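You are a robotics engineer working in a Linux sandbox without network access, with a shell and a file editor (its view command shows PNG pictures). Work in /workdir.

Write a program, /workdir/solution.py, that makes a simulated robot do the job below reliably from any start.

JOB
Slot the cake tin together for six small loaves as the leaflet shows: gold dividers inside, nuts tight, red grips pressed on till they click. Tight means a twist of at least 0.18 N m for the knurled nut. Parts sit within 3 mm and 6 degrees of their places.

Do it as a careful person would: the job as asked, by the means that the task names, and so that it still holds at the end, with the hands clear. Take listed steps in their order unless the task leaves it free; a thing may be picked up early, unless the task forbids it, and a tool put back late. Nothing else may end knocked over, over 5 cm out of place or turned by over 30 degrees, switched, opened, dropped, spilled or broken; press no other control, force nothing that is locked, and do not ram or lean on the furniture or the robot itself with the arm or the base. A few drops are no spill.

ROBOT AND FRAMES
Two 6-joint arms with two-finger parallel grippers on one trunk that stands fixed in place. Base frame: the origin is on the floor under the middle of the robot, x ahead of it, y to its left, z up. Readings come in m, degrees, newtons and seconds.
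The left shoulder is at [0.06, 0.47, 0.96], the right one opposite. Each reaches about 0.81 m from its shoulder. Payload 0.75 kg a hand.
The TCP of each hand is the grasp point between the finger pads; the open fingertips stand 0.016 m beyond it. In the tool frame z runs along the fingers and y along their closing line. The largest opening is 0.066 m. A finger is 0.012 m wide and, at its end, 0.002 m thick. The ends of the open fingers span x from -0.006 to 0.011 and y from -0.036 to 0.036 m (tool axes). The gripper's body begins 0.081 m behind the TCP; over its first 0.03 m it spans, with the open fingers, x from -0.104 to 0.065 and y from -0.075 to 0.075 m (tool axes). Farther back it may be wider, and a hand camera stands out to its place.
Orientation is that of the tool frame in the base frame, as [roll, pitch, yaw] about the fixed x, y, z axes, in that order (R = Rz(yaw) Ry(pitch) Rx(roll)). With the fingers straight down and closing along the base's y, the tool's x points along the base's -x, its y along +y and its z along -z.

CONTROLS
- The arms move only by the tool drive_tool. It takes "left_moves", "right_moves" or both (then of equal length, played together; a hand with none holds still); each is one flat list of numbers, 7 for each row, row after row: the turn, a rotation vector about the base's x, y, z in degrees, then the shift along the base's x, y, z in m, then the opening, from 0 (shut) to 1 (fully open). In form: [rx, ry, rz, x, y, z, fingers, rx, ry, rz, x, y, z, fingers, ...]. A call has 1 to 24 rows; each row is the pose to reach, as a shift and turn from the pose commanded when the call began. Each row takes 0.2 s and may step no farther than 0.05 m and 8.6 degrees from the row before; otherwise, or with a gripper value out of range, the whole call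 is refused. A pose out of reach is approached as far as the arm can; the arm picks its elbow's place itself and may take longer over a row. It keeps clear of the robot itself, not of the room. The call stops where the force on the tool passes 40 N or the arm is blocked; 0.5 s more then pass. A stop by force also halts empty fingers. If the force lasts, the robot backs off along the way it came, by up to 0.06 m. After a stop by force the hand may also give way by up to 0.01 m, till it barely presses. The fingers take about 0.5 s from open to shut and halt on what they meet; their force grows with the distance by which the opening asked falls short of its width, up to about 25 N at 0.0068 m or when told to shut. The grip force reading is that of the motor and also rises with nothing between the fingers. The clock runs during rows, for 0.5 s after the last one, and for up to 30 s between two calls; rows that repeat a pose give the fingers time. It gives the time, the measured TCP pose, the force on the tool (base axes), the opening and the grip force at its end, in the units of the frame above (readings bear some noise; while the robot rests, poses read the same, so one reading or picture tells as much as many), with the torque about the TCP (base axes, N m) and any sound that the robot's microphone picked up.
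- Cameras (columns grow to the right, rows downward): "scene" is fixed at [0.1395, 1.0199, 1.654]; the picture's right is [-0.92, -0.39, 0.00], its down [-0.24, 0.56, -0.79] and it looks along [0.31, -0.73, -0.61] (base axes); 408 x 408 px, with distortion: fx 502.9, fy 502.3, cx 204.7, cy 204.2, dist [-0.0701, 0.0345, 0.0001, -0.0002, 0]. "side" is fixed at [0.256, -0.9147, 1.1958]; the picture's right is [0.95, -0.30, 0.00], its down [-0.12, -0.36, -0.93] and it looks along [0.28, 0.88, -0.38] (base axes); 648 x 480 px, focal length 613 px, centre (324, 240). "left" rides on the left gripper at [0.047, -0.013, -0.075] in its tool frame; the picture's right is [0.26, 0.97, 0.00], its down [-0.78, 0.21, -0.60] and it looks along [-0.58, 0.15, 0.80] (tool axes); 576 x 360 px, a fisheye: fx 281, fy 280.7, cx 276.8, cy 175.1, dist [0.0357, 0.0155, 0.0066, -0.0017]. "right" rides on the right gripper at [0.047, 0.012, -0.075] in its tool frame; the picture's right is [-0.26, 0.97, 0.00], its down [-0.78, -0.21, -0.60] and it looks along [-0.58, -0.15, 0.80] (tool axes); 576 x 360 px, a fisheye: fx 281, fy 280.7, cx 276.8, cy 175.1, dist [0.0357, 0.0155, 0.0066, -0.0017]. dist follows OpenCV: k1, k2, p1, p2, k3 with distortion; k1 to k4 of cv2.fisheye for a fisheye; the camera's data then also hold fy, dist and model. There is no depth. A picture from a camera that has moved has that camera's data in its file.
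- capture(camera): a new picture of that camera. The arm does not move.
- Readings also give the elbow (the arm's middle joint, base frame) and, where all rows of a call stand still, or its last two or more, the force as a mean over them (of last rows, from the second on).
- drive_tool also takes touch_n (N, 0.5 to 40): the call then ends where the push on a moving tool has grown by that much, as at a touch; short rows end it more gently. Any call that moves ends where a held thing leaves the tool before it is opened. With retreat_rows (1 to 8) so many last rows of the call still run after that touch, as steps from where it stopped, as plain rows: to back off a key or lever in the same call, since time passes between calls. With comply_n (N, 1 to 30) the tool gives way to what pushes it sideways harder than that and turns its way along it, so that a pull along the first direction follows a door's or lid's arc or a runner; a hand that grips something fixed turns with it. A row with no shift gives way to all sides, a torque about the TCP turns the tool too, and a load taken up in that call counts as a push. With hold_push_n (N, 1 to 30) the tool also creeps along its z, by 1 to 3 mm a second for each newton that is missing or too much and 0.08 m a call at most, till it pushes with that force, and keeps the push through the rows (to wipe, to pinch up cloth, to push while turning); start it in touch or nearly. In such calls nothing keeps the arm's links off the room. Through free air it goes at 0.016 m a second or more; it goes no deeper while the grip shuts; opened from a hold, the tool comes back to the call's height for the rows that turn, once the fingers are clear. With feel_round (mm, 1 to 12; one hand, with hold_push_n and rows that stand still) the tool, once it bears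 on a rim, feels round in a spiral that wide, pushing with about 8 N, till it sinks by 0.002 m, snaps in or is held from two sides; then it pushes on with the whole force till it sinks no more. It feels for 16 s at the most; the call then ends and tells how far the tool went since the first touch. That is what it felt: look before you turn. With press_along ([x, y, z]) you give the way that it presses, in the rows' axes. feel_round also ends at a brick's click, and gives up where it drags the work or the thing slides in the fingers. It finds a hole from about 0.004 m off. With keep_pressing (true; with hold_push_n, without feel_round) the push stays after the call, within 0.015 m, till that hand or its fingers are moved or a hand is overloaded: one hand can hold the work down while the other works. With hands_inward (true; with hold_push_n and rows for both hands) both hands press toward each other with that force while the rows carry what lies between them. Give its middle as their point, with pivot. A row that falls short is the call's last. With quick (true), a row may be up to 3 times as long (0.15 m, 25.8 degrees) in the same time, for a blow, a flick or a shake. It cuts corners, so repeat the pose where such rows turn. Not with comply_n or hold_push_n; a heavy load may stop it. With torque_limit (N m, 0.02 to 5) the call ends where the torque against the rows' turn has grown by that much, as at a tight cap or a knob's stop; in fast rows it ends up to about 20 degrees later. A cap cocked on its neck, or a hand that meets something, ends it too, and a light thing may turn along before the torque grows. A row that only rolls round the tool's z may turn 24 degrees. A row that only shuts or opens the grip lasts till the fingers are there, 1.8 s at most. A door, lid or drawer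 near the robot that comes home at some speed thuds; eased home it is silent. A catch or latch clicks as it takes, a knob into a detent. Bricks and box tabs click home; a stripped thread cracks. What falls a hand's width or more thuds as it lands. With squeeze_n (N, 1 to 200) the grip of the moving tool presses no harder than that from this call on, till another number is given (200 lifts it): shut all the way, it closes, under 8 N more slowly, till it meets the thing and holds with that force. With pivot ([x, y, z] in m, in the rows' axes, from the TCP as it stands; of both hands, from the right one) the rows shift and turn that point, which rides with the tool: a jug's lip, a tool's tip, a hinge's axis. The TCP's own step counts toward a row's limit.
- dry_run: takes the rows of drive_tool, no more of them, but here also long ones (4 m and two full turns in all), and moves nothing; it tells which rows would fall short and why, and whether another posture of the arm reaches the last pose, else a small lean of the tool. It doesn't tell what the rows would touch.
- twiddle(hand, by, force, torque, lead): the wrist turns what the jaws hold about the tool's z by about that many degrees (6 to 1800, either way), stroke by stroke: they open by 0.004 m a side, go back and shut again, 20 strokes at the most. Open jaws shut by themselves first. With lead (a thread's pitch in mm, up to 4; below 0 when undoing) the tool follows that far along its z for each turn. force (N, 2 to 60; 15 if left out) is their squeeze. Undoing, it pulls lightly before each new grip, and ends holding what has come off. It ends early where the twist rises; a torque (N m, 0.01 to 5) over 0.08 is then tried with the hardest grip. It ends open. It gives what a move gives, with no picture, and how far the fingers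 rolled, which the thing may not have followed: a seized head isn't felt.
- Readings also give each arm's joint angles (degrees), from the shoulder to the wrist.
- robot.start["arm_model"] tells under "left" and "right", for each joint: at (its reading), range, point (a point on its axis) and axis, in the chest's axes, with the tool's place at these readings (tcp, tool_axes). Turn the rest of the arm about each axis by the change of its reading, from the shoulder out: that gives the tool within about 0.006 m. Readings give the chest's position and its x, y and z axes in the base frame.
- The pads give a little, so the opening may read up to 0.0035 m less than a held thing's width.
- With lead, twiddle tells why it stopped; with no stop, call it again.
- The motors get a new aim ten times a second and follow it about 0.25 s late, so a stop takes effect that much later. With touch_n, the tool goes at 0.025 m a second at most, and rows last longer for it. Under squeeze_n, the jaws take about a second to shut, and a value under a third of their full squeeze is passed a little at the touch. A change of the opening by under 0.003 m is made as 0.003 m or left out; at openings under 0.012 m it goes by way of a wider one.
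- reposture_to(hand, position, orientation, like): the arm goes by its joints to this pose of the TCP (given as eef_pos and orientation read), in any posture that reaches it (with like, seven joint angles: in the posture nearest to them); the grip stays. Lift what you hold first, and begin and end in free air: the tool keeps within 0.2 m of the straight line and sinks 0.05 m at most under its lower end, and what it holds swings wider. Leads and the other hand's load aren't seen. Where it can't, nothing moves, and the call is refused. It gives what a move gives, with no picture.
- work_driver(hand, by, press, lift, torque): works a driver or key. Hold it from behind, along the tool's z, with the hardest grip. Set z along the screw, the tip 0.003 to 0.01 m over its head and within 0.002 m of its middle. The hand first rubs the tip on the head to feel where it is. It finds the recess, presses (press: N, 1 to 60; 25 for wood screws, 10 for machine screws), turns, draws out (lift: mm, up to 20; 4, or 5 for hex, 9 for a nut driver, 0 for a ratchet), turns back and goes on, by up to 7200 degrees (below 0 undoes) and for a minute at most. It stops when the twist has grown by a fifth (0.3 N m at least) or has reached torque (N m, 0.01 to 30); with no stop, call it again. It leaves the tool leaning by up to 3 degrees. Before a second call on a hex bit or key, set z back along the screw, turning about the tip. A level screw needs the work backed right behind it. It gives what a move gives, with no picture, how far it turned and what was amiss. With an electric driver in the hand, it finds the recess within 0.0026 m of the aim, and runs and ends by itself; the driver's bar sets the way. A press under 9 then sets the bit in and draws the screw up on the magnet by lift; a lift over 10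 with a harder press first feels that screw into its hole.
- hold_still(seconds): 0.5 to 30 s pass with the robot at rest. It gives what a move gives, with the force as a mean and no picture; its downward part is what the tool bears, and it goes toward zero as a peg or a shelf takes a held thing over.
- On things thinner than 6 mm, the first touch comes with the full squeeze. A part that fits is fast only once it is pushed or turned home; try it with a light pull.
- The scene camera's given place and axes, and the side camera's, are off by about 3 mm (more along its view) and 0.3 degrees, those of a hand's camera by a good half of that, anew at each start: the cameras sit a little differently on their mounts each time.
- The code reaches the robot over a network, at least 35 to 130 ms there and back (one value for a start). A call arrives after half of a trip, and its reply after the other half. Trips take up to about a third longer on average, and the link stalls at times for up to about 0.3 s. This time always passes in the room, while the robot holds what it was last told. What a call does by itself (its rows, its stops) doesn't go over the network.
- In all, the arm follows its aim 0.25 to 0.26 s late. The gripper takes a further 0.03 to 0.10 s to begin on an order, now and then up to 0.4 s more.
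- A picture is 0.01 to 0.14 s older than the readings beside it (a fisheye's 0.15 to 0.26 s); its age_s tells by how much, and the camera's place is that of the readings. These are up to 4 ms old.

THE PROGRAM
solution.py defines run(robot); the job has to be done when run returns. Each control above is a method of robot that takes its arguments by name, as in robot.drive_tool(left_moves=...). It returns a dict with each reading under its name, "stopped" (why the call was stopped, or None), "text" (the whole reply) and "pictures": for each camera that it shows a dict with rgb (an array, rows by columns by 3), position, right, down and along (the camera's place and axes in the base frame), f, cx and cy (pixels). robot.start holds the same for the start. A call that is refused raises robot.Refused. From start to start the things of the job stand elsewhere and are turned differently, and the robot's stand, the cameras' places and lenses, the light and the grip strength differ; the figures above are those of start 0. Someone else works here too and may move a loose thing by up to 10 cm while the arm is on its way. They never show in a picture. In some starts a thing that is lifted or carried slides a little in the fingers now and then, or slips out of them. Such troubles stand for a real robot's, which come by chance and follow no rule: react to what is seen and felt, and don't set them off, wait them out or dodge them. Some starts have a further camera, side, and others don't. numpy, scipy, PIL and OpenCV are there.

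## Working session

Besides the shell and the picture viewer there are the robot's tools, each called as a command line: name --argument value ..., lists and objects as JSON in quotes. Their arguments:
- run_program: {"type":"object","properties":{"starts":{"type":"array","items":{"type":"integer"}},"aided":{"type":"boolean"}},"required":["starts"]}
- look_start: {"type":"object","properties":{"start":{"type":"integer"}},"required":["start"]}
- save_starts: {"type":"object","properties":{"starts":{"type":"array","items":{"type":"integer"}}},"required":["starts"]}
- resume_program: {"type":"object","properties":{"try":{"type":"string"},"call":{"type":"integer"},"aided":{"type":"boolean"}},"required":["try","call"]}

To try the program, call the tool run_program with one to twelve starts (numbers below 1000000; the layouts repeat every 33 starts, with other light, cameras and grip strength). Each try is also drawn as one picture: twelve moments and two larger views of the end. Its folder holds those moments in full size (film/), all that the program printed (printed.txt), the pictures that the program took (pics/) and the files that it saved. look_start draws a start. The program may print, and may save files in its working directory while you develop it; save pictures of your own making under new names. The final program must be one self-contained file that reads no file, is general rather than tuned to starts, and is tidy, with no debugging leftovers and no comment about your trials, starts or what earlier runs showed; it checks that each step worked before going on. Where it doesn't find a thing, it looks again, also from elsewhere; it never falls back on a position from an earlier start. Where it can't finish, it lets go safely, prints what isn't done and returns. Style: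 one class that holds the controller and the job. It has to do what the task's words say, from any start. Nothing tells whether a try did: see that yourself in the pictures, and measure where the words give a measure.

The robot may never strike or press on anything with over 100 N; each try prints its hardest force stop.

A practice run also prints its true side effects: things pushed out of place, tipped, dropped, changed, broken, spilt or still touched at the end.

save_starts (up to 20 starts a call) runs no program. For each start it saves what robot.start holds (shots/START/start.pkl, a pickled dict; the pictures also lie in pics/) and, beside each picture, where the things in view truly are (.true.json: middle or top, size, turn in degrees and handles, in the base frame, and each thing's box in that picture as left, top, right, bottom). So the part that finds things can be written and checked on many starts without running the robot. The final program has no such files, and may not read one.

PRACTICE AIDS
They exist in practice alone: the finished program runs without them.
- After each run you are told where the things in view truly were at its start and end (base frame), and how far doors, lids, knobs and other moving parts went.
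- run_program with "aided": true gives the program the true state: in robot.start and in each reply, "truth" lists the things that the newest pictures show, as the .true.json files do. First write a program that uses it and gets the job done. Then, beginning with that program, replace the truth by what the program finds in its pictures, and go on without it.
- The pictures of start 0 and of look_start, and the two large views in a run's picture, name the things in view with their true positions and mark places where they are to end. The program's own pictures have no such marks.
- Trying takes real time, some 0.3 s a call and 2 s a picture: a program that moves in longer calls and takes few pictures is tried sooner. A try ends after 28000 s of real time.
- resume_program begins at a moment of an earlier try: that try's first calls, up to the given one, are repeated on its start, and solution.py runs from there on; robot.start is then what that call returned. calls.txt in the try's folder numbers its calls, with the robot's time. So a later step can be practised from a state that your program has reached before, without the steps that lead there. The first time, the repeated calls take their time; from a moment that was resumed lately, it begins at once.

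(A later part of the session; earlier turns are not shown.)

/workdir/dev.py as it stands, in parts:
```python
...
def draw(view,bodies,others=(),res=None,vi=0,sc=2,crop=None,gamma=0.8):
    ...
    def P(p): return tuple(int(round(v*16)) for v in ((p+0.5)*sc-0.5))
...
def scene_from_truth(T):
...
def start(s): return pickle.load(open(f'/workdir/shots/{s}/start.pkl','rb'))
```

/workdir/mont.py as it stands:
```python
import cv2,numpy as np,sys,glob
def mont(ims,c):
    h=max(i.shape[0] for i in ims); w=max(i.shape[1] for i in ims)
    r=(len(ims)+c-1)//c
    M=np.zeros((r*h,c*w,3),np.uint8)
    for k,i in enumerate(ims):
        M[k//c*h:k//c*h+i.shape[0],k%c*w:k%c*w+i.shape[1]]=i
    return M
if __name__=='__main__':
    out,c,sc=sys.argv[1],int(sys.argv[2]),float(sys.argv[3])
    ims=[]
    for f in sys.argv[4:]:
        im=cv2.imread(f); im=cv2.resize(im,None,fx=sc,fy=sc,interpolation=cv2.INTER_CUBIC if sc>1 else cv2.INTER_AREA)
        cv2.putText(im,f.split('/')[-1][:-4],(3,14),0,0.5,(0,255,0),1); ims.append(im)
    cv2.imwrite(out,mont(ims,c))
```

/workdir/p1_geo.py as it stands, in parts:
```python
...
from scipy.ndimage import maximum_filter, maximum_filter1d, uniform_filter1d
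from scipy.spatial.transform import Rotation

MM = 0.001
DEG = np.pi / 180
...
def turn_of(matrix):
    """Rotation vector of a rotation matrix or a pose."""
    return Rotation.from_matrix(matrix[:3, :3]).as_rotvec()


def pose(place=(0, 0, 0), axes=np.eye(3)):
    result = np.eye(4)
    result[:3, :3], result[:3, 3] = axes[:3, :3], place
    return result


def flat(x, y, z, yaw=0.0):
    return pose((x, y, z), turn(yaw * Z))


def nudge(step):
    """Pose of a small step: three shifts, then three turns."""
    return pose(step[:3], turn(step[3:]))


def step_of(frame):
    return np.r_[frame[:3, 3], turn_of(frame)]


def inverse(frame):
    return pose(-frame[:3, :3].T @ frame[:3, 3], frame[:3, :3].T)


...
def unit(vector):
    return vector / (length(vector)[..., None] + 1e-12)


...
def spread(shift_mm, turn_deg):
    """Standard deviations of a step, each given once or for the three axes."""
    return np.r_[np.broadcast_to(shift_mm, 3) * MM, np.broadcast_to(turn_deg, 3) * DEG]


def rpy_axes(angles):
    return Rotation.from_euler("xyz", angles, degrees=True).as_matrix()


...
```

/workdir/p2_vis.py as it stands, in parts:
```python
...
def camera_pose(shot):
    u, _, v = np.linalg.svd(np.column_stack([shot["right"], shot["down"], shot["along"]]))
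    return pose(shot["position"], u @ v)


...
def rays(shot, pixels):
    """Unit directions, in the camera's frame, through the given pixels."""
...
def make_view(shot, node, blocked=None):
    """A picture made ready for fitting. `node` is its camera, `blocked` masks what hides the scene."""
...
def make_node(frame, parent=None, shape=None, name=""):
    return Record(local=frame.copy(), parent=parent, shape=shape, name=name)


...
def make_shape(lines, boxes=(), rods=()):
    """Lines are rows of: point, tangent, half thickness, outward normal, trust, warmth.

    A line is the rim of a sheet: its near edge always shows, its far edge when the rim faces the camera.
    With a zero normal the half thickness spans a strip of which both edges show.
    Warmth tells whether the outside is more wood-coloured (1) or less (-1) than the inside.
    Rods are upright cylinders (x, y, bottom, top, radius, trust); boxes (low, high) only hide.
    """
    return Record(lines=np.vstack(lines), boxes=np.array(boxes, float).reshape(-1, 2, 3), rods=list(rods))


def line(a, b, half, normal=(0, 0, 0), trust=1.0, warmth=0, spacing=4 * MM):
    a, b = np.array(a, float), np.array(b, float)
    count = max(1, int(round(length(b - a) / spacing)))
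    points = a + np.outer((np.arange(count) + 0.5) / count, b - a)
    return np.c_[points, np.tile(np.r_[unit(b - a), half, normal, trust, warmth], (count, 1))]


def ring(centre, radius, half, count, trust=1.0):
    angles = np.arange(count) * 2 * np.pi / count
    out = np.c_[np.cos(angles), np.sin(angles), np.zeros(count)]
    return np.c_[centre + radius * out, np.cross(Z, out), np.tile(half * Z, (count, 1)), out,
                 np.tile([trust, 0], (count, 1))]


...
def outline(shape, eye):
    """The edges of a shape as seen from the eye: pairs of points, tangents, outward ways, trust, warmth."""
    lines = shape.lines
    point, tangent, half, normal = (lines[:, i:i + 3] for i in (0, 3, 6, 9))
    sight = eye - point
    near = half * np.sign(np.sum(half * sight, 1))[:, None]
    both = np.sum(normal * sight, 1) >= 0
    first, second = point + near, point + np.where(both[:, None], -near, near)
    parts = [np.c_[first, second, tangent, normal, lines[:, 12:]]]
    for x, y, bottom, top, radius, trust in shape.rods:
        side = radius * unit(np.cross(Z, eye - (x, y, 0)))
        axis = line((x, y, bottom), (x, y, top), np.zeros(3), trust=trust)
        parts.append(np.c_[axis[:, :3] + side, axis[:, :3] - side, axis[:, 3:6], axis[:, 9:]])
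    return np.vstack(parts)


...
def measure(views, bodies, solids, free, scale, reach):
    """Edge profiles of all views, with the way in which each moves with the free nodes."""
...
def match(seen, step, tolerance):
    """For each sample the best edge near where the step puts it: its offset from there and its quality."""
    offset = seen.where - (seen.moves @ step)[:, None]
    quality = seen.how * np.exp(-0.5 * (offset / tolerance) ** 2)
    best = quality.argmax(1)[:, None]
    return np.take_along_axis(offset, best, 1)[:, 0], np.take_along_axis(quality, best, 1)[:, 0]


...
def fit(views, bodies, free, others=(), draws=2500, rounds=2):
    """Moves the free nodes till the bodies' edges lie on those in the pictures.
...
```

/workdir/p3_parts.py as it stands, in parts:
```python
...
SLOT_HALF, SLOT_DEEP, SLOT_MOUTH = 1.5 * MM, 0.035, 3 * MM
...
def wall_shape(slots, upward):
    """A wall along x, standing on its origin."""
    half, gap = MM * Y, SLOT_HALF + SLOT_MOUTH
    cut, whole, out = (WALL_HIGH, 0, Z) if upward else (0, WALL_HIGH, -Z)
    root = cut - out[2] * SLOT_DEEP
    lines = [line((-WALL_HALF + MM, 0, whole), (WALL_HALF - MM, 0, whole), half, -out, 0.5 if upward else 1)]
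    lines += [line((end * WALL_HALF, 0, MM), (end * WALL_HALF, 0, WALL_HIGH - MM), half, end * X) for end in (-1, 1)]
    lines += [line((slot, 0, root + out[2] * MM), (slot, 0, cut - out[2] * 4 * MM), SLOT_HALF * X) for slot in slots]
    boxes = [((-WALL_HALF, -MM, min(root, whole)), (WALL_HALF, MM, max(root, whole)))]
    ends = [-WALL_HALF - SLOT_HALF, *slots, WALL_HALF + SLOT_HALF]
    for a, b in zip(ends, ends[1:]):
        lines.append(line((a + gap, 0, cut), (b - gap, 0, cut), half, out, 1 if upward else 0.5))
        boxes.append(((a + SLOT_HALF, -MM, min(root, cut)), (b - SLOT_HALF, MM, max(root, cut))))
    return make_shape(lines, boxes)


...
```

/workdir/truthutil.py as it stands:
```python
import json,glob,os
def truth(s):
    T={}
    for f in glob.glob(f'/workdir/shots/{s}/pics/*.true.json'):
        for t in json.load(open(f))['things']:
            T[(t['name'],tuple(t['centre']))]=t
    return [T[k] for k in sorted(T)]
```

View /workdir/v/a.png

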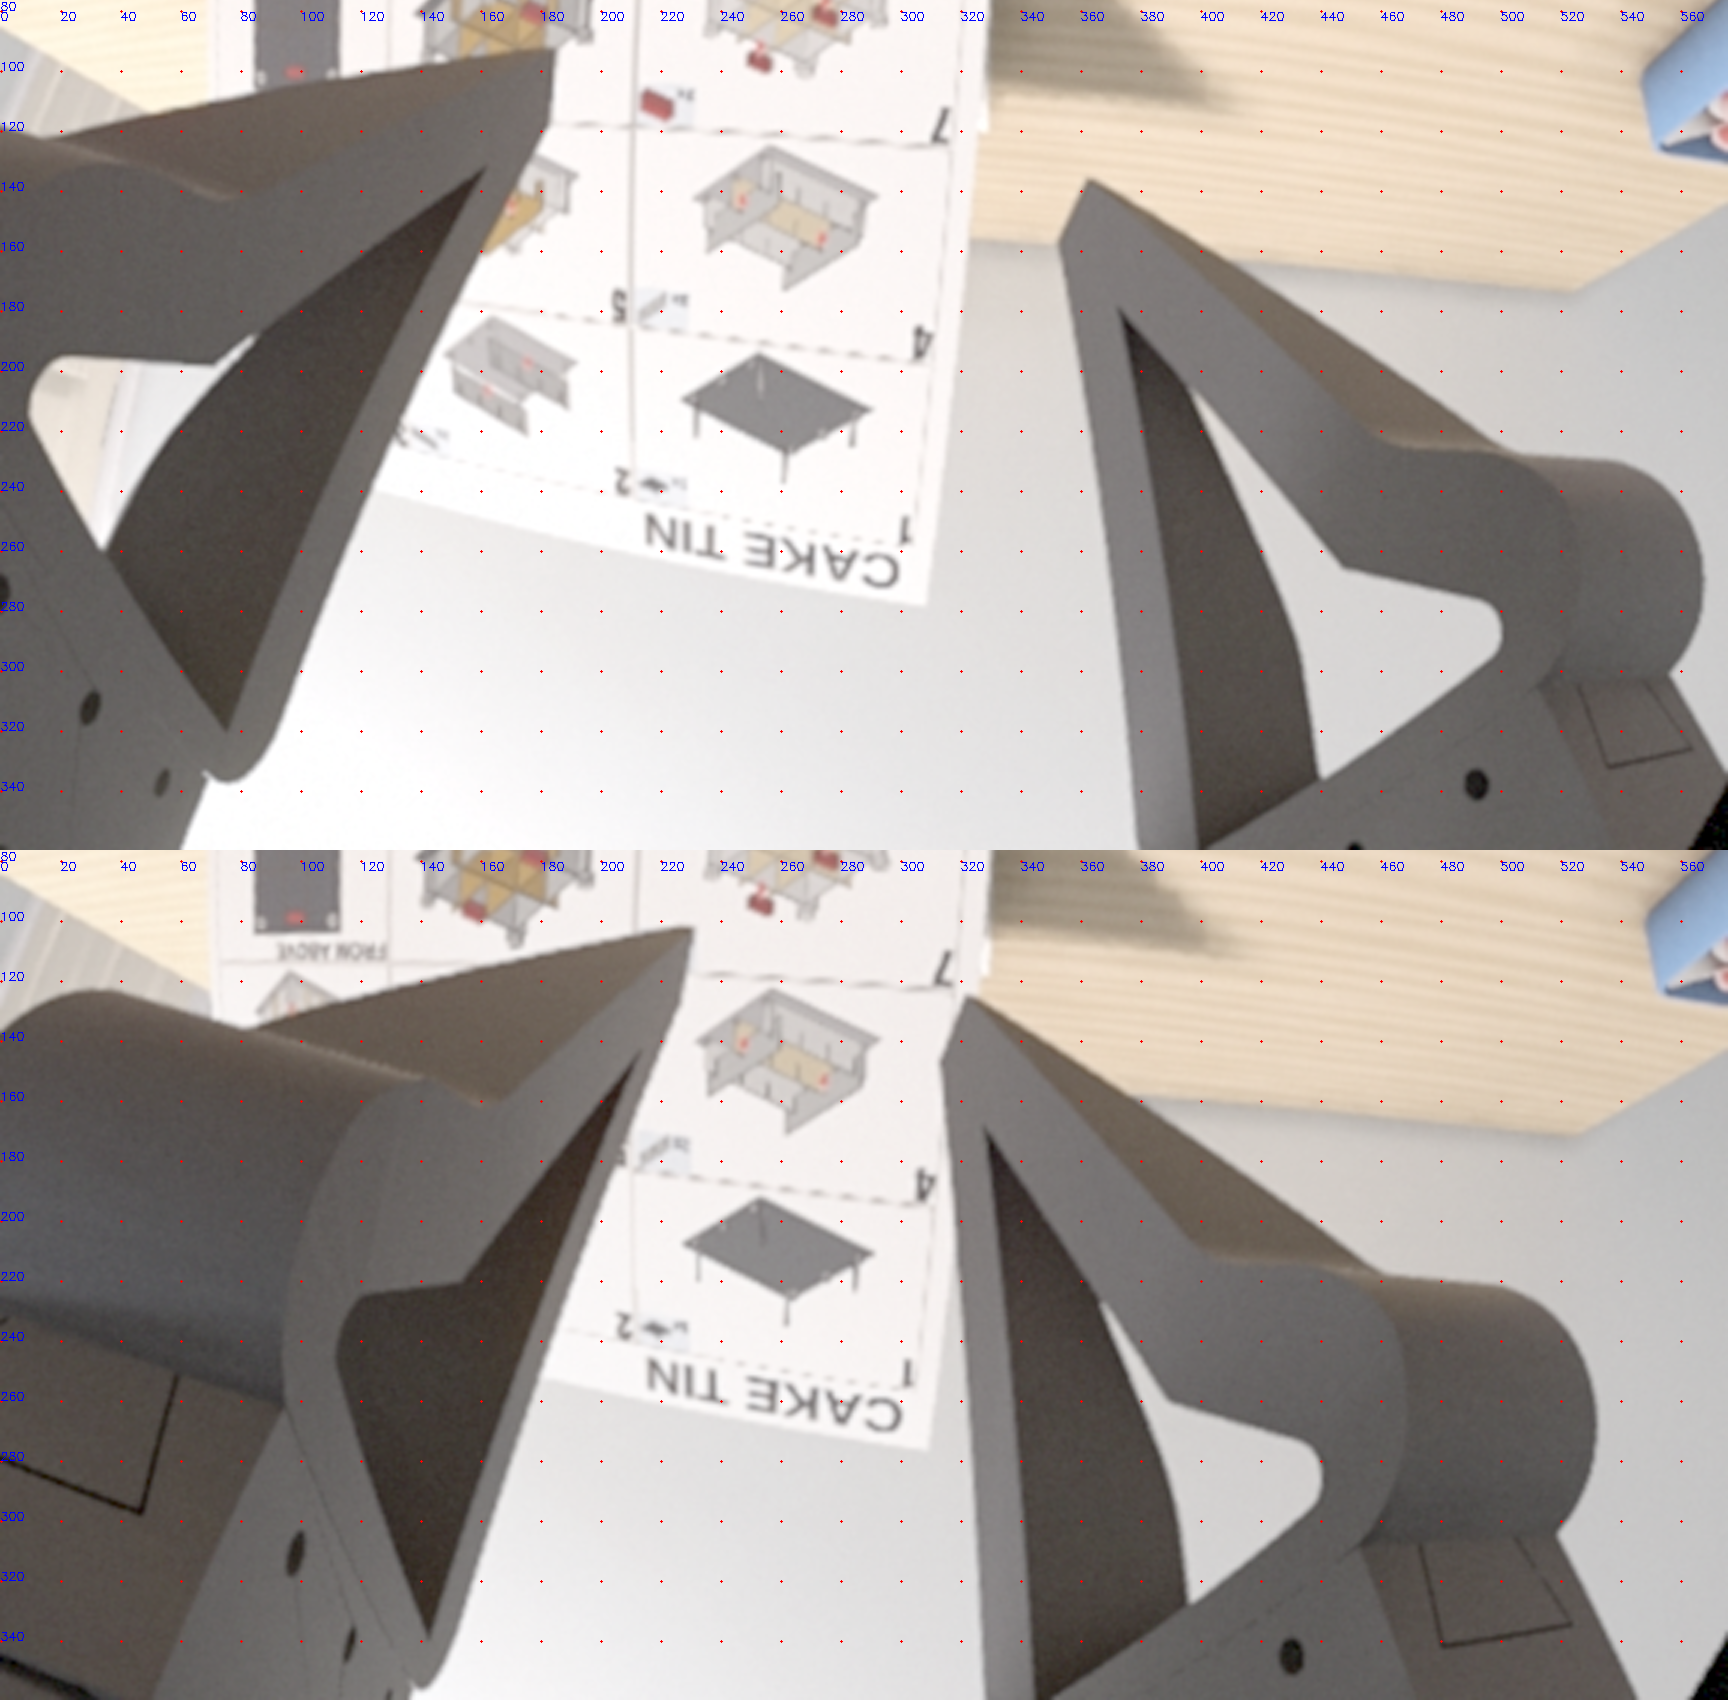

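```bash
cd /workdir; python3 - <<'E'
from dev import *
for s in range(8):
    d=start(s)
    for c in('left','right'):
        M=inverse(pose(d[c+'_eef_pos'],rpy_axes(d[c+'_orientation'])))@camera_pose(d['pictures'][c]); 
        g=d['pictures'][c]['rgb'].mean(2)
        print(s,c,M[:3,3],turn_of(M)/DEG,d['pictures'][c]['cx'],d['pictures'][c]['cy'],d['pictures'][c]['dist'])
D=pickle.load(open('runs/004_start0/log.pkl','rb')); L=D['log']; Mv=D['moves']
shot=L[12]['pictures']['left']; d=start(0)
M=inverse(pose(d['left_eef_pos'],rpy_axes(d['left_orientation'])))@camera_pose(d['pictures']['left'])
pts={'A tip1':(-1,(184,93),(230,103)),'A tip2':(-1,(183,117),(228,124)),'A apex':(-1,(161,132),(213,143)),'A holebot':(-1,(76,320),(143,339)),'A crease':(-1,(74,143),(163,162)),'A kink':(-1,(71,198),(155,221)),'A screw':(-1,(30,312),(98,312)),'A toe':(-1,(76,337),(141,356)),
'B tip1':(1,(362,136),(321,125)),'B tip2':(1,(352,158),(313,147)),'B apex':(1,(373,179),(328,168)),'B kink':(1,(447,266),(389,260)),'B crease':(1,(455,222),(398,210)),'B screw':(1,(492,338),(430,345)),'B base':(1,(512,303),(454,309)),'B obase':(1,(556,302),(518,305)),'B knuckle':(1,(567,270),(531,268)),'B ktop':(1,(535,230),(495,221)),'B kin':(1,(523,268),(468,268)),'B junction':(1,(505,227),(462,218))}
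for k,(sg,a,b) in pts.items():
    A=np.zeros((3,3));B=np.zeros(3)
    for px,h in((a,0.03295),(b,0.01655)):
        r=M[:3,:3]@rays(shot,px)[0]; o=M[:3,3]-sg*h*Y; P=np.eye(3)-np.outer(r,r); A+=P;B+=P@o
    r=M[:3,:3]@rays(shot,a)[0]; o=M[:3,3]-sg*0.03295*Y
    print(k,np.round(np.linalg.solve(A,B)*1000*[1,sg,1],1),' on pad plane',np.round((o-r*o[1]/r[1])*1000,1))
ims=[cv2.resize(start(s)['pictures']['left']['rgb'][70:180,150:400,::-1],None,fx=2,fy=2) for s in range(9)]
for im in ims:
    for p in((184,93),(362,136)): cv2.circle(im,((p[0]-150)*2,(p[1]-70)*2),2,(0,255,0),-1)
cv2.imwrite('v/a.png',mont(ims,3))
E
```

```text
0 left [ 0.0468 -0.0124 -0.0748] [-31.2334 -23.9177  72.4051] 276.8 175.1 [ 0.0357  0.0155  0.0066 -0.0017]
0 right [ 0.046   0.0121 -0.0764] [-25.7597 -33.3366 100.7506] 276.8 175.1 [ 0.0357  0.0155  0.0066 -0.0017]
1 left [ 0.0472 -0.0119 -0.0748] [-31.2284 -23.8222  72.5601] 276.8 175.1 [ 0.0357  0.0155  0.0066 -0.0017]
1 right [ 0.0468  0.0135 -0.0766] [-25.714  -33.3082 100.8951] 276.8 175.1 [ 0.0357  0.0155  0.0066 -0.0017]
2 left [ 0.0474 -0.0132 -0.0747] [-31.1328 -24.0308  72.3729] 276.8 175.1 [ 0.0357  0.0155  0.0066 -0.0017]
2 right [ 0.0485  0.0121 -0.0768] [-25.6727 -33.3121 100.7805] 276.8 175.1 [ 0.0357  0.0155  0.0066 -0.0017]
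3 left [ 0.0475 -0.012  -0.0749] [-31.0919 -23.9827  72.4895] 276.8 175.1 [ 0.0357  0.0155  0.0066 -0.0017]
3 right [ 0.0472  0.0133 -0.0762] [-25.6345 -33.382  100.789 ] 276.8 175.1 [ 0.0357  0.0155  0.0066 -0.0017]
4 left [ 0.0467 -0.0129 -0.0745] [-31.1427 -23.9739  72.4449] 276.8 175.1 [ 0.0357  0.0155  0.0066 -0.0017]
4 right [ 0.0462  0.0118 -0.0763] [-25.6861 -33.3568 100.8381] 276.8 175.1 [ 0.0357  0.0155  0.0066 -0.0017]
5 left [ 0.047  -0.0125 -0.0745] [-31.1196 -24.0498  72.4466] 276.8 175.1 [ 0.0357  0.0155  0.0066 -0.0017]
5 right [ 0.0463  0.0121 -0.0766] [-25.6721 -33.391  100.8042] 276.8 175.1 [ 0.0357  0.0155  0.0066 -0.0017]
6 left [ 0.0466 -0.0122 -0.0748] [-31.1618 -23.8867  72.5702] 276.8 175.1 [ 0.0357  0.0155  0.0066 -0.0017]
6 right [ 0.0461  0.0122 -0.0766] [-25.6457 -33.2778 100.9667] 276.8 175.1 [ 0.0357  0.0155  0.0066 -0.0017]
7 left [ 0.0469 -0.0128 -0.0749] [-31.2327 -24.0294  72.3802] 276.8 175.1 [ 0.0357  0.0155  0.0066 -0.0017]
7 right [ 0.0466  0.0114 -0.076 ] [-25.7735 -33.379  100.7378] 276.8 175.1 [ 0.0357  0.0155  0.0066 -0.0017]
A tip1 [ 7.9  1.7 14.7]  on pad plane [11.   0.   7.9]
A tip2 [-0.3  0.9 13.9]  on pad plane [ 1.3  0.  10.1]
A apex [ 1.7  3.3 -3. ]  on pad plane [  8.    0.  -12.9]
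A holebot [-18.6   8.8 -55.1]  on pad plane [  1.   0. -61.]
A crease [ 19.5   6.9 -40. ]  on pad plane [ 26.4   0.  -48.8]
A kink [ 10.3   7.  -44.1]  on pad plane [ 19.6   0.  -51.8]
A screw [-10.3  16.6 -56.9]  on pad plane [ 14.1   0.  -65.9]
A toe [-23.    9.1 -57.8]  on pad plane [ -1.6   0.  -63. ]
B tip1 [ 8.  -2.1 14.3]  on pad plane [ 6.2  0.  18.6]
B tip2 [-2.  -1.7 14.8]  on pad plane [-4.1  0.  18.2]
B apex [ 2.2 -0.2 -3.7]  on pad plane [ 1.9  0.  -3.4]
B kink [  9.6   4.1 -43.7]  on pad plane [ 12.7   0.  -46.3]
B crease [ 17.4   3.7 -37.3]  on pad plane [ 19.6   0.  -40.3]
B screw [ 11.5   5.6 -62.4]  on pad plane [ 15.4   0.  -63.8]
B base [ 17.9   6.8 -58.9]  on pad plane [ 21.7   0.  -60.8]
B obase [ 18.4  24.1 -59.5]  on pad plane [ 28.2  -0.  -64.9]
B knuckle [ 24.6  23.7 -55.7]  on pad plane [ 32.2   0.  -62.3]
B ktop [ 25.   21.  -44.6]  on pad plane [ 31.9  -0.  -54.2]
B kin [ 23.    7.6 -54.7]  on pad plane [ 26.5   0.  -57.4]
B junction [ 20.1  18.9 -39.2]  on pad plane [ 27.9   0.  -49.7]
```

View /workdir/v/a.png

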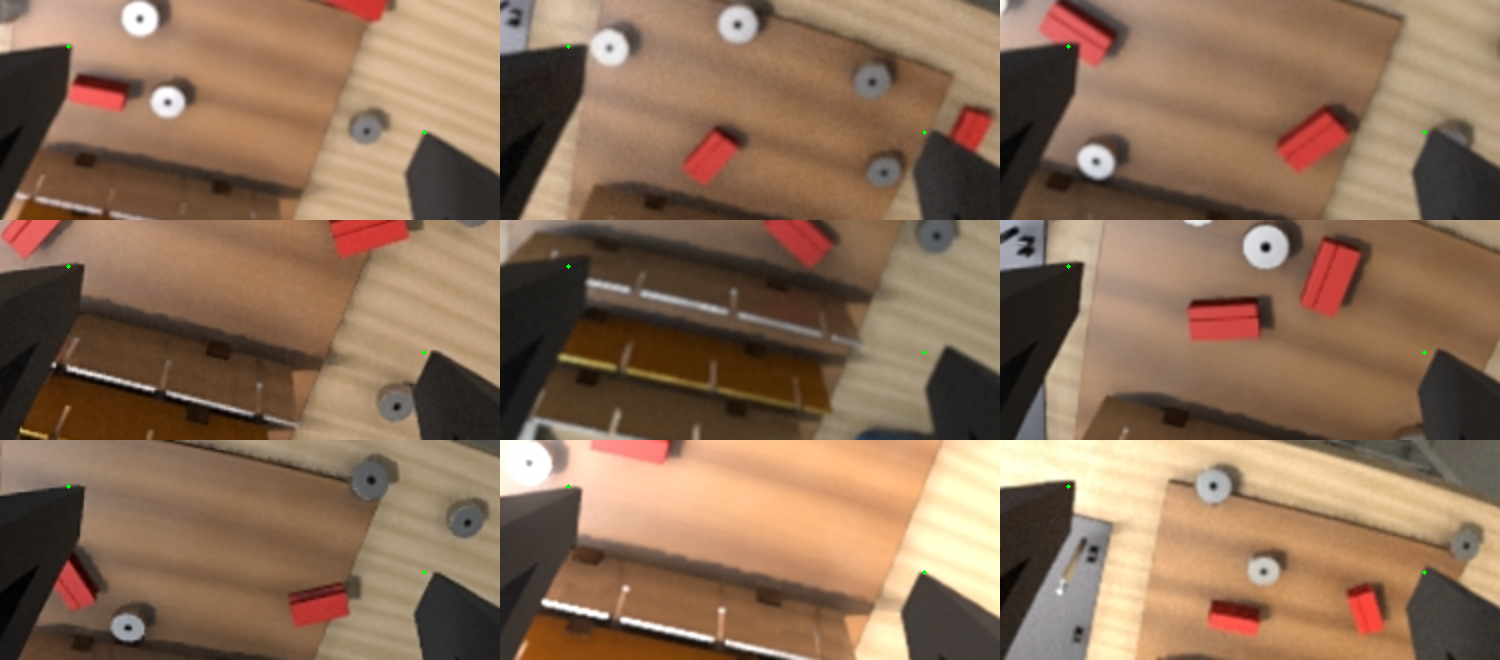

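```bash
cd /workdir; python3 - <<'E'
import re
s=open('p2_vis.py').read()
s=s.replace('''    """Lines are rows of: point, tangent, half thickness, outward normal, trust, warmth.

    A line is the rim of a sheet: its near edge always shows, its far edge when the rim faces the camera.
    With a zero normal the half thickness spans a strip of which both edges show.
''','''    """Lines are rows of: point, tangent, half thickness, outward normal, trust, warmth, half strip.

    A line is the rim of a sheet: its near edge always shows, its far edge when the rim faces the camera.
    A line with a strip is a slot, of which both sides show.
''')
s=s.replace("trust=1.0, warmth=0, spacing=4 * MM):","trust=1.0, warmth=0, strip=(0, 0, 0), spacing=4 * MM):")
s=s.replace("np.r_[unit(b - a), half, normal, trust, warmth]","np.r_[unit(b - a), half, normal, trust, warmth, strip]")
s=s.replace("np.tile([trust, 0], (count, 1))]","np.tile([trust, 0, 0, 0, 0], (count, 1))]")
s=s.replace('''    both = np.sum(normal * sight, 1) >= 0
    first, second = point + near, point + np.where(both[:, None], -near, near)
    parts = [np.c_[first, second, tangent, normal, lines[:, 12:]]]''','''    both = np.sum(normal * sight, 1) > 0
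    first, second = point + near + strip, point + np.where(both[:, None], -near, near) - strip
    parts = [np.c_[first, second, tangent, normal, lines[:, 12:14]]]''')
s=s.replace("point, tangent, half, normal = (lines[:, i:i + 3] for i in (0, 3, 6, 9))","point, tangent, half, normal, strip = (lines[:, i:i + 3] for i in (0, 3, 6, 9, 14))")
s=s.replace("axis[:, 3:6], axis[:, 9:]]","axis[:, 3:6], axis[:, 9:14]]")
open('p2_vis.py','w').write(s)
s=open('p3_parts.py').read()
s=s.replace("lines += [line((slot, 0, root + out[2] * MM), (slot, 0, cut - out[2] * 4 * MM), SLOT_HALF * X) for slot in slots]","for slot in slots:\n        lines.append(line((slot, 0, root + out[2] * MM), (slot, 0, cut - out[2] * 4 * MM), half, strip=SLOT_HALF * X))")
open('p3_parts.py','w').write(s)
E
cat > fit_finger.py <<'E'
from dev import *
from scipy.optimize import least_squares
V0=np.array([[8,0,14.5],[-2,0,14.5],[-22,7.0,-52],[8,1.0,14.5],[19,19,-35]])*MM
SEG=[(0,1),(1,2),(3,4)]
def finger(V,sg):
    V=V*[1,sg,1]
    return make_shape([line(V[a],V[b],np.zeros(3),spacing=2*MM) for a,b in SEG])
data=[]
D=pickle.load(open('runs/004_start0/log.pkl','rb')); L=D['log']; Mv=D['moves']
for s in range(40):
    d=start(s)
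    for c in('left','right'):
        M=inverse(pose(d[c+'_eef_pos'],rpy_axes(d[c+'_orientation'])))@camera_pose(d['pictures'][c])
        shots=[(d['pictures'][c],d[c+'_finger_gap'])]
        if s==0: shots+=[(L[i]['pictures'][c],Mv[L[i]['n_moves']-1][3][c+'_finger_gap']) for i in ((0,1,2) if c=='right' else (12,13,14))]
        cam=make_node(M); obs=[]
        for shot,gap in shots:
            v=make_view(shot,cam)
            B=[make_node(flat(0,sg*gap/2,0),shape=finger(V0,sg)) for sg in(-1,1)]
            cam.local=M.copy()
            r=fit([v],B,[(cam,spread(2,0.2))],draws=600)
            for sg in(-1,1):
                for k,(a,b) in enumerate(SEG):
                    body=make_node(flat(0,sg*gap/2,0),shape=make_shape([line(V0[a]*[1,sg,1],V0[b]*[1,sg,1],np.zeros(3),spacing=2*MM)]))
                    seen=measure([v],[body],[],[cam],np.eye(6),4)
                    if seen is None: continue
                    off,q=match(seen,np.zeros(6),2.5)
                    m=q>0.5
                    if k==0: m[[0,-1]]=False
                    for ray in rays(shot,seen.at[m]+seen.normal[m]*off[m,None]) if m.any() else []: obs.append(np.r_[sg,gap/2,k,ray,4 if len(shots)>1 else 1])
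        data.append((M,np.array(obs),step_of(inverse(M)@cam.local)))
def resid(V,M,obs,st):
    C=M@nudge(st); r=obs[:,3:6]@C[:3,:3].T; S=np.array(SEG)[obs[:,2].astype(int)]
    f=np.c_[np.ones(len(obs)),obs[:,0],np.ones(len(obs))]; o=np.outer(obs[:,0]*obs[:,1],Y)
    A=V[S[:,0]]*f+o-C[:3,3];B=V[S[:,1]]*f+o-C[:3,3]
    return np.sum(unit(np.cross(A,B))*r,1)*281
def un(x):
    V=V0.copy(); V[0,0]+=x[0];V[1,0]+=x[1];V[[0,1,3],2]+=x[2];V[[0,1],1]+=x[3];V[2,:2]+=x[4:6];V[3,:2]+=x[6:8];V[4,:2]+=x[8:10];return V
from scipy.sparse import lil_matrix
sp=spread(1.7,0.17)
def F(x):
    V=un(x[:10]*MM); out=[]
    for i,(M,obs,_) in enumerate(data):
        st=x[10+6*i:16+6*i]; r=resid(V,M,obs,st*sp); out+=[r/np.sqrt(1+(r/0.7)**2)*np.sqrt(obs[:,6]),st]
    return np.concatenate(out+[x[:10]/5])
n=sum(len(o)+6 for _,o,_ in data)+10; S=lil_matrix((n,10+6*len(data)));S[:,:10]=1;k=0
for i,(_,o,_) in enumerate(data): S[k:k+len(o)+6,10+6*i:16+6*i]=1;k+=len(o)+6
r=least_squares(F,np.r_[np.zeros(10),np.concatenate([d[2]/sp for d in data])],jac_sparsity=S,max_nfev=60)
print(un(r.x[:10]*MM)*1000); st=r.x[10:].reshape(-1,6)*sp
for j in (0,1):
    t=np.array([(d[0]@nudge(s))[:3,3] for d,s in zip(data,st)])[j::2]*1000; g=np.array([d[0][:3,3] for d in data])[j::2]*1000
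    print('true mount',t.mean(0),t.std(0),'given',g.mean(0),g.std(0),'diff',(t-g).std(0),(st[j::2,3:]/DEG).mean(0),(st[j::2,3:]/DEG).std(0))
print(np.round([np.median(np.abs(resid(un(r.x[:10]*MM),d[0],d[1],s))) for d,s in zip(data,st)],2))
E
time python3 fit_finger.py
```

```text
[[  7.9999   1.1067  16.6975]
 [ -2.2975   1.1067  16.6975]
 [-26.9313   7.9409 -52.    ]
 [  8.0877   1.4931  16.6975]
 [ 18.7844  22.9103 -35.    ]]
true mount [ 47.0273 -11.5563 -74.8932] [1.2677 1.4967 2.8645] given [ 47.1355 -12.5622 -74.7949] [0.3284 0.3415 0.1335] diff [1.2633 1.5509 2.8885] [-0.0028  0.0229 -0.0052] [0.0399 0.0881 0.1522]
true mount [ 47.2924  12.6463 -76.2727] [1.4111 1.4147 3.1329] given [ 47.1685  12.388  -76.3547] [0.8341 0.7119 0.1756] diff [1.5252 1.3808 3.1915] [ 0.0021 -0.0233  0.052 ] [0.0433 0.0767 0.1425]
[0.23 0.18 0.15 0.15 0.08 0.19 0.15 0.14 0.12 0.14 0.11 0.12 0.1  0.08 0.32 0.15 0.11 0.13 0.18 0.14 0.11 0.08 0.1  0.11 0.09 0.12 0.21 0.27 0.09 0.1  0.1  0.1  0.11 0.09 0.11 0.13 0.1  0.11 0.1
 0.07 0.39 0.1  0.08 0.09 0.13 0.12 0.11 0.15 0.09 0.07 0.11 0.13 0.08 0.3  0.08 0.19 0.11 0.12 0.15 0.1  0.12 0.11 0.16 0.11 0.1  0.14 0.1  0.11 0.16 0.2  0.14 0.12 0.15 0.09 0.14 0.09 0.12 0.12
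 0.17 0.1 ]
real	0m11.327s
user	0m11.073s
sys	0m0.333s
```

```bash
cd /workdir; cat > t.py <<'E'
from dev import *
V0=np.array([[8,0,16],[-2.3,0,16],[-26.9,6.9,-52],[8.1,0.4,16],[18.8,21.8,-35]])*MM
SEG=[(0,1),(1,2),(3,4)]
def finger(V,sg):
    V=V*[1,sg,1]
    return make_shape([line(V[a],V[b],np.zeros(3),spacing=2*MM) for a,b in SEG])
D=pickle.load(open('runs/004_start0/log.pkl','rb')); L=D['log']; Mv=D['moves']; d=start(0)
for c,idx in(('right',range(4)),('left',range(12,16))):
    M=inverse(pose(d[c+'_eef_pos'],rpy_axes(d[c+'_orientation'])))@camera_pose(d['pictures'][c])
    for i in idx:
        shot=L[i]['pictures'][c]; gap=Mv[L[i]['n_moves']-1][3][c+'_finger_gap']
        cam=make_node(M); v=make_view(shot,cam)
        B=[make_node(flat(0,sg*gap/2,0),shape=finger(V0,sg)) for sg in(-1,1)]
        r=fit([v],B,[(cam,spread(3,0.1))]+[(b,spread((0,3,0),0)) for b in B],draws=600)
        print(c,gap,B[1].local[1,3]-B[0].local[1,3],cam.local[:3,3]-(B[1].local[:3,3]+B[0].local[:3,3])/2,r.share)
E
python3 t.py
```

```text
right 0.0659 0.06696069454480205 [ 0.0468  0.0145 -0.0777] [0.8507 0.8852]
right 0.05 0.050893599772430034 [ 0.0468  0.0145 -0.0781] [0.8914 0.9418]
right 0.0331 0.03365774895153449 [ 0.0468  0.0145 -0.0785] [0.9139 0.801 ]
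right 0.0169 0.017646836416107852 [ 0.0469  0.0143 -0.079 ] [0.8666 0.8547]
left 0.0659 0.06674949675817715 [ 0.0477 -0.0111 -0.0757] [0.8691 0.9569]
left 0.05 0.05035945371182912 [ 0.0474 -0.0111 -0.0754] [0.9345 0.951 ]
left 0.0331 0.03322210123125177 [ 0.0474 -0.0111 -0.0758] [0.9185 0.9249]
left 0.016 0.01618684327018756 [ 0.0474 -0.011  -0.0763] [0.8443 0.8776]
```

```bash
cd /workdir; sed -i 's/^from scipy.spatial.transform import Rotation/from scipy.spatial import ConvexHull\nfrom scipy.spatial.transform import Rotation/' p1_geo.py
cat > p3_r_hand.py <<'E'

# ---------------------------------------------------------------- the hand

OPEN, TIP, PAD_X = 0.066, 0.016, 3 * MM
# One finger, in tool axes with y counted outwards from its pad: three edges that show, and three convex lumps.
FINGER_EDGES = MM * np.array([[(8, 0.3, 16), (-2.3, 0.3, 16)], [(-2.3, 0.3, 16), (-26.9, 7.2, -52)],
                              [(8.1, 0.7, 16), (18.8, 22.1, -35)]])
FINGER_LUMPS = [MM * np.array([(x, y, z) for x, z, *across in lump for y in across]) for lump in (
    [(8, 16, 0, 1), (-2.3, 16, 0, 1), (-27, -52, 7, 22), (19, -35, 5, 22), (-27, -62, 7, 25)],
    [(19, -36, 5, 25), (25, -43, 6, 25), (27, -50, 6, 25), (25, -58, 7, 25), (-25, -62, 7, 25)],
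    [(19, -56, 7, 26), (19, -90, 9, 26), (-20, -56, 7, 26), (-20, -90, 9, 26)])]


def finger_shape(gap):
    return make_shape([line(*(edge + gap / 2 * Y) * (1, side, 1), np.zeros(3), spacing=2 * MM)
                       for edge in FINGER_EDGES for side in (-1, 1)])


def finger_mask(shot, mount, gap):
    """The pixels of a hand camera that show the hand's own fingers or lie outside the lens."""
    rows, columns = shot["rgb"].shape[:2]
    grid = np.stack(np.meshgrid(np.arange(1, columns, 3), np.arange(1, rows, 3)), -1)
    sight = rays(shot, grid)
    covered = sight[:, 2] < np.cos(1.08)
    sight = sight @ mount[:3, :3].T
    for lump in FINGER_LUMPS:
        for side in (-1, 1):
            faces = ConvexHull((lump + gap / 2 * Y) * (1, side, 1) - mount[:3, 3]).equations
            closing = sight @ faces[:, :3].T
            times = -faces[:, 3] / np.where(np.abs(closing) < 1e-9, 1e-9, closing)
            enter = np.where(closing < 0, times, 0).max(1)
            covered |= enter < np.where(closing >= 0, times, 1).min(1)
    mask = cv2.resize(covered.reshape(grid.shape[:2]).astype(np.uint8), (columns, rows), interpolation=cv2.INTER_NEAREST)
    return cv2.dilate(mask, cv2.getStructuringElement(cv2.MORPH_ELLIPSE, (11, 11)))


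def find_mount(shots, mount):
    """The camera's true place on the hand, from pictures (shot, gap) of its own open fingers."""
    node = make_node(mount)
    views = [make_view(shot, node) for shot, _ in shots]
    fingers = make_node(np.eye(4), shape=finger_shape(shots[0][1]))
    result = fit(views, [fingers], [(node, spread((1.6, 1.6, 3), 0.15))], draws=1000)
    return node.local, result.total

E
cat >> dev.py <<'E'
def read_pose(d,c): return pose(d[c+'_eef_pos'],rpy_axes(d[c+'_orientation']))
def given_mount(d,c): return inverse(read_pose(d,c))@camera_pose(d['pictures'][c])
E
cat > t.py <<'E'
from dev import *
D=pickle.load(open('runs/004_start0/log.pkl','rb')); L=D['log']; Mv=D['moves']; d=start(0)
D3=pickle.load(open('runs/003_start0/log.pkl','rb'))
plate,small,large,walls=scene_from_truth(truth(0)); B=[plate,small,large]+walls
G={c:given_mount(d,c) for c in('left','right')}
Mt={c:find_mount([(d['pictures'][c],0.0659)],G[c])[0] for c in G}
ims=[]
items=[(d['pictures'][c],c,0.0659) for c in G]+[(r['pictures'][c],c,0.0659) for r in D3 for c in r['pictures'] if c in G]+[(L[i]['pictures'][c],c,Mv[L[i]['n_moves']-1][3][c+'_finger_gap']) for i in (2,4,8,9,11,16,25,27) for c in L[i]['pictures']]
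for shot,c,gap in items:
    H=camera_pose(shot)@inverse(G[c]); hand=make_node(H); cam=make_node(Mt[c],hand)
    t=time.time()
    v=make_view(shot,cam,finger_mask(shot,Mt[c],gap))
    r=fit([v],B,[(hand,spread(6,3))],draws=8000)
    e=step_of(inverse(H)@hand.local)
    print(c,np.round(H[:3,3],2),'dp world',np.round((hand.local-H)[:3,3]*1000,1),'drot tool',np.round(e[3:]/DEG,2),'world',np.round(H[:3,:3]@e[3:]/DEG,2),round(r.total,2),round(r.merit),round(time.time()-t,2))
    im=draw(v,B,res=r,sc=1); im[v.free==0]+=np.array([40,0,0],np.uint8); ims.append(im)
cv2.imwrite('v/a.png',mont([ims[i] for i in (0,1,2,3,6,8,9,11,12,15,16,17,18,20,21)],3))
E
python3 t.py
```

```text
left [0.33 0.25 1.09] dp world [-3.4 -2.4 -1.5] drot tool [-0.78 -0.96 -0.21] world [ 0.78 -0.96  0.19] 0.78 193 0.35
right [ 0.28 -0.07  1.04] dp world [-2.9  1.8  1.4] drot tool [-1.69  1.95 -1.02] world [1.69 1.97 0.98] 0.73 165 0.46
left [0.36 0.25 1.  ] dp world [-1.7  0.2 -0.4] drot tool [-0.58 -0.76  0.25] world [ 0.58 -0.77 -0.25] 0.81 206 0.28
left [0.41 0.22 0.84] dp world [-1.3  0.5 -0.8] drot tool [-0.56 -0.44  0.59] world [ 0.56 -0.43 -0.59] 0.79 242 0.3
left [0.46 0.2  0.8 ] dp world [-1.   0.6 -0. ] drot tool [-0.38  0.03  0.66] world [ 0.38  0.03 -0.66] 0.79 138 0.34
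left [0.47 0.23 0.81] dp world [-1.9 -0.5  0.1] drot tool [ 0.17 -0.17  0.76] world [ 0.09 -0.16 -0.77] 0.81 173 0.36
left [0.41 0.28 0.83] dp world [-1.2  0.4  0. ] drot tool [-0.45  0.67  0.48] world [ 0.78 -0.05 -0.51] 0.72 173 0.57
left [0.37 0.38 0.81] dp world [-2.3 -3.2  8.6] drot tool [-0.42  2.43  0.15] world [ 2.43 -0.41 -0.24] 0.68 90 0.32
right [ 0.42 -0.08  0.95] dp world [-1.1  0.7  0.4] drot tool [-1.98  1.52 -0.77] world [1.99 1.51 0.74] 0.7 223 0.41
right [ 0.46 -0.08  0.86] dp world [-3.3 -1.   0.6] drot tool [-2.29  1.09 -0.6 ] world [2.3  1.09 0.56] 0.66 196 0.43
right [ 0.58 -0.08  0.92] dp world [-2.2 -1.7 -1.6] drot tool [-1.65  1.77  0.2 ] world [1.52 1.78 0.63] 0.8 212 0.23
right [ 0.64 -0.1   0.88] dp world [-3.4 -0.9  1.5] drot tool [-1.56  1.39  0.77] world [1.68 1.4  0.41] 0.73 67 0.1
right [ 0.51 -0.09  0.83] dp world [-0.4 -1.3  1. ] drot tool [-1.46 -1.73  0.42] world [ 2.25  0.45 -0.11] 0.69 217 0.3
right [ 0.49 -0.02  0.79] dp world [ 0.9 -2.4  1.9] drot tool [-0.75 -1.92  0.78] world [ 2.13  0.3  -0.46] 0.69 199 0.35
right [ 0.4  -0.36  0.95] dp world [1.  1.6 1.3] drot tool [-2.46  0.25 -0.27] world [2.46 0.27 0.24] 0.76 309 0.43
right [ 0.52 -0.5   0.86] dp world [0.7 0.4 2.4] drot tool [ 1.25 -2.1   0.06] world [ 2.09 -1.22 -0.36] 0.69 310 0.75
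right [ 0.6  -0.1   0.93] dp world [-1.6 -3.1 -1.8] drot tool [-1.19  1.14  0.58] world [1.27 1.16 0.31] 0.77 87 0.15
right [ 0.6  -0.1   0.93] dp world [-1.6 -3.2 -1.9] drot tool [-1.2   1.12  0.58] world [1.28 1.13 0.32] 0.78 87 0.15
right [ 0.53 -0.19  0.79] dp world [-0.1  0.4 -0.3] drot tool [-0.82 -2.47 -0.29] world [2.48 0.82 0.24] 0.72 191 0.26
right [ 0.53 -0.    0.78] dp world [ 2.9 -3.9  4.3] drot tool [-0.13 -2.26  0.73] world [ 2.31 -0.05 -0.57] 0.61 201 0.45
right [ 0.43 -0.04  0.78] dp world [ 0.4 -0.5 -0.5] drot tool [-0.82 -1.17  1.44] world [ 1.69  0.24 -1.1 ] 0.59 176 0.35
left [0.6  0.1  0.94] dp world [-1.8 -2.5 -1.1] drot tool [-0.64 -0.48  0.89] world [ 0.75 -0.88 -0.28] 0.76 102 0.16
left [0.49 0.2  0.8 ] dp world [-1.3 -1.4 -0.1] drot tool [0.22 0.67 0.57] world [ 0.66 -0.05 -0.62] 0.56 193 0.57
left [0.37 0.36 0.79] dp world [-4.4 -0.1  5.2] drot tool [0.1  1.77 0.48] world [ 1.72 -0.41 -0.5 ] 0.56 166 0.65
```

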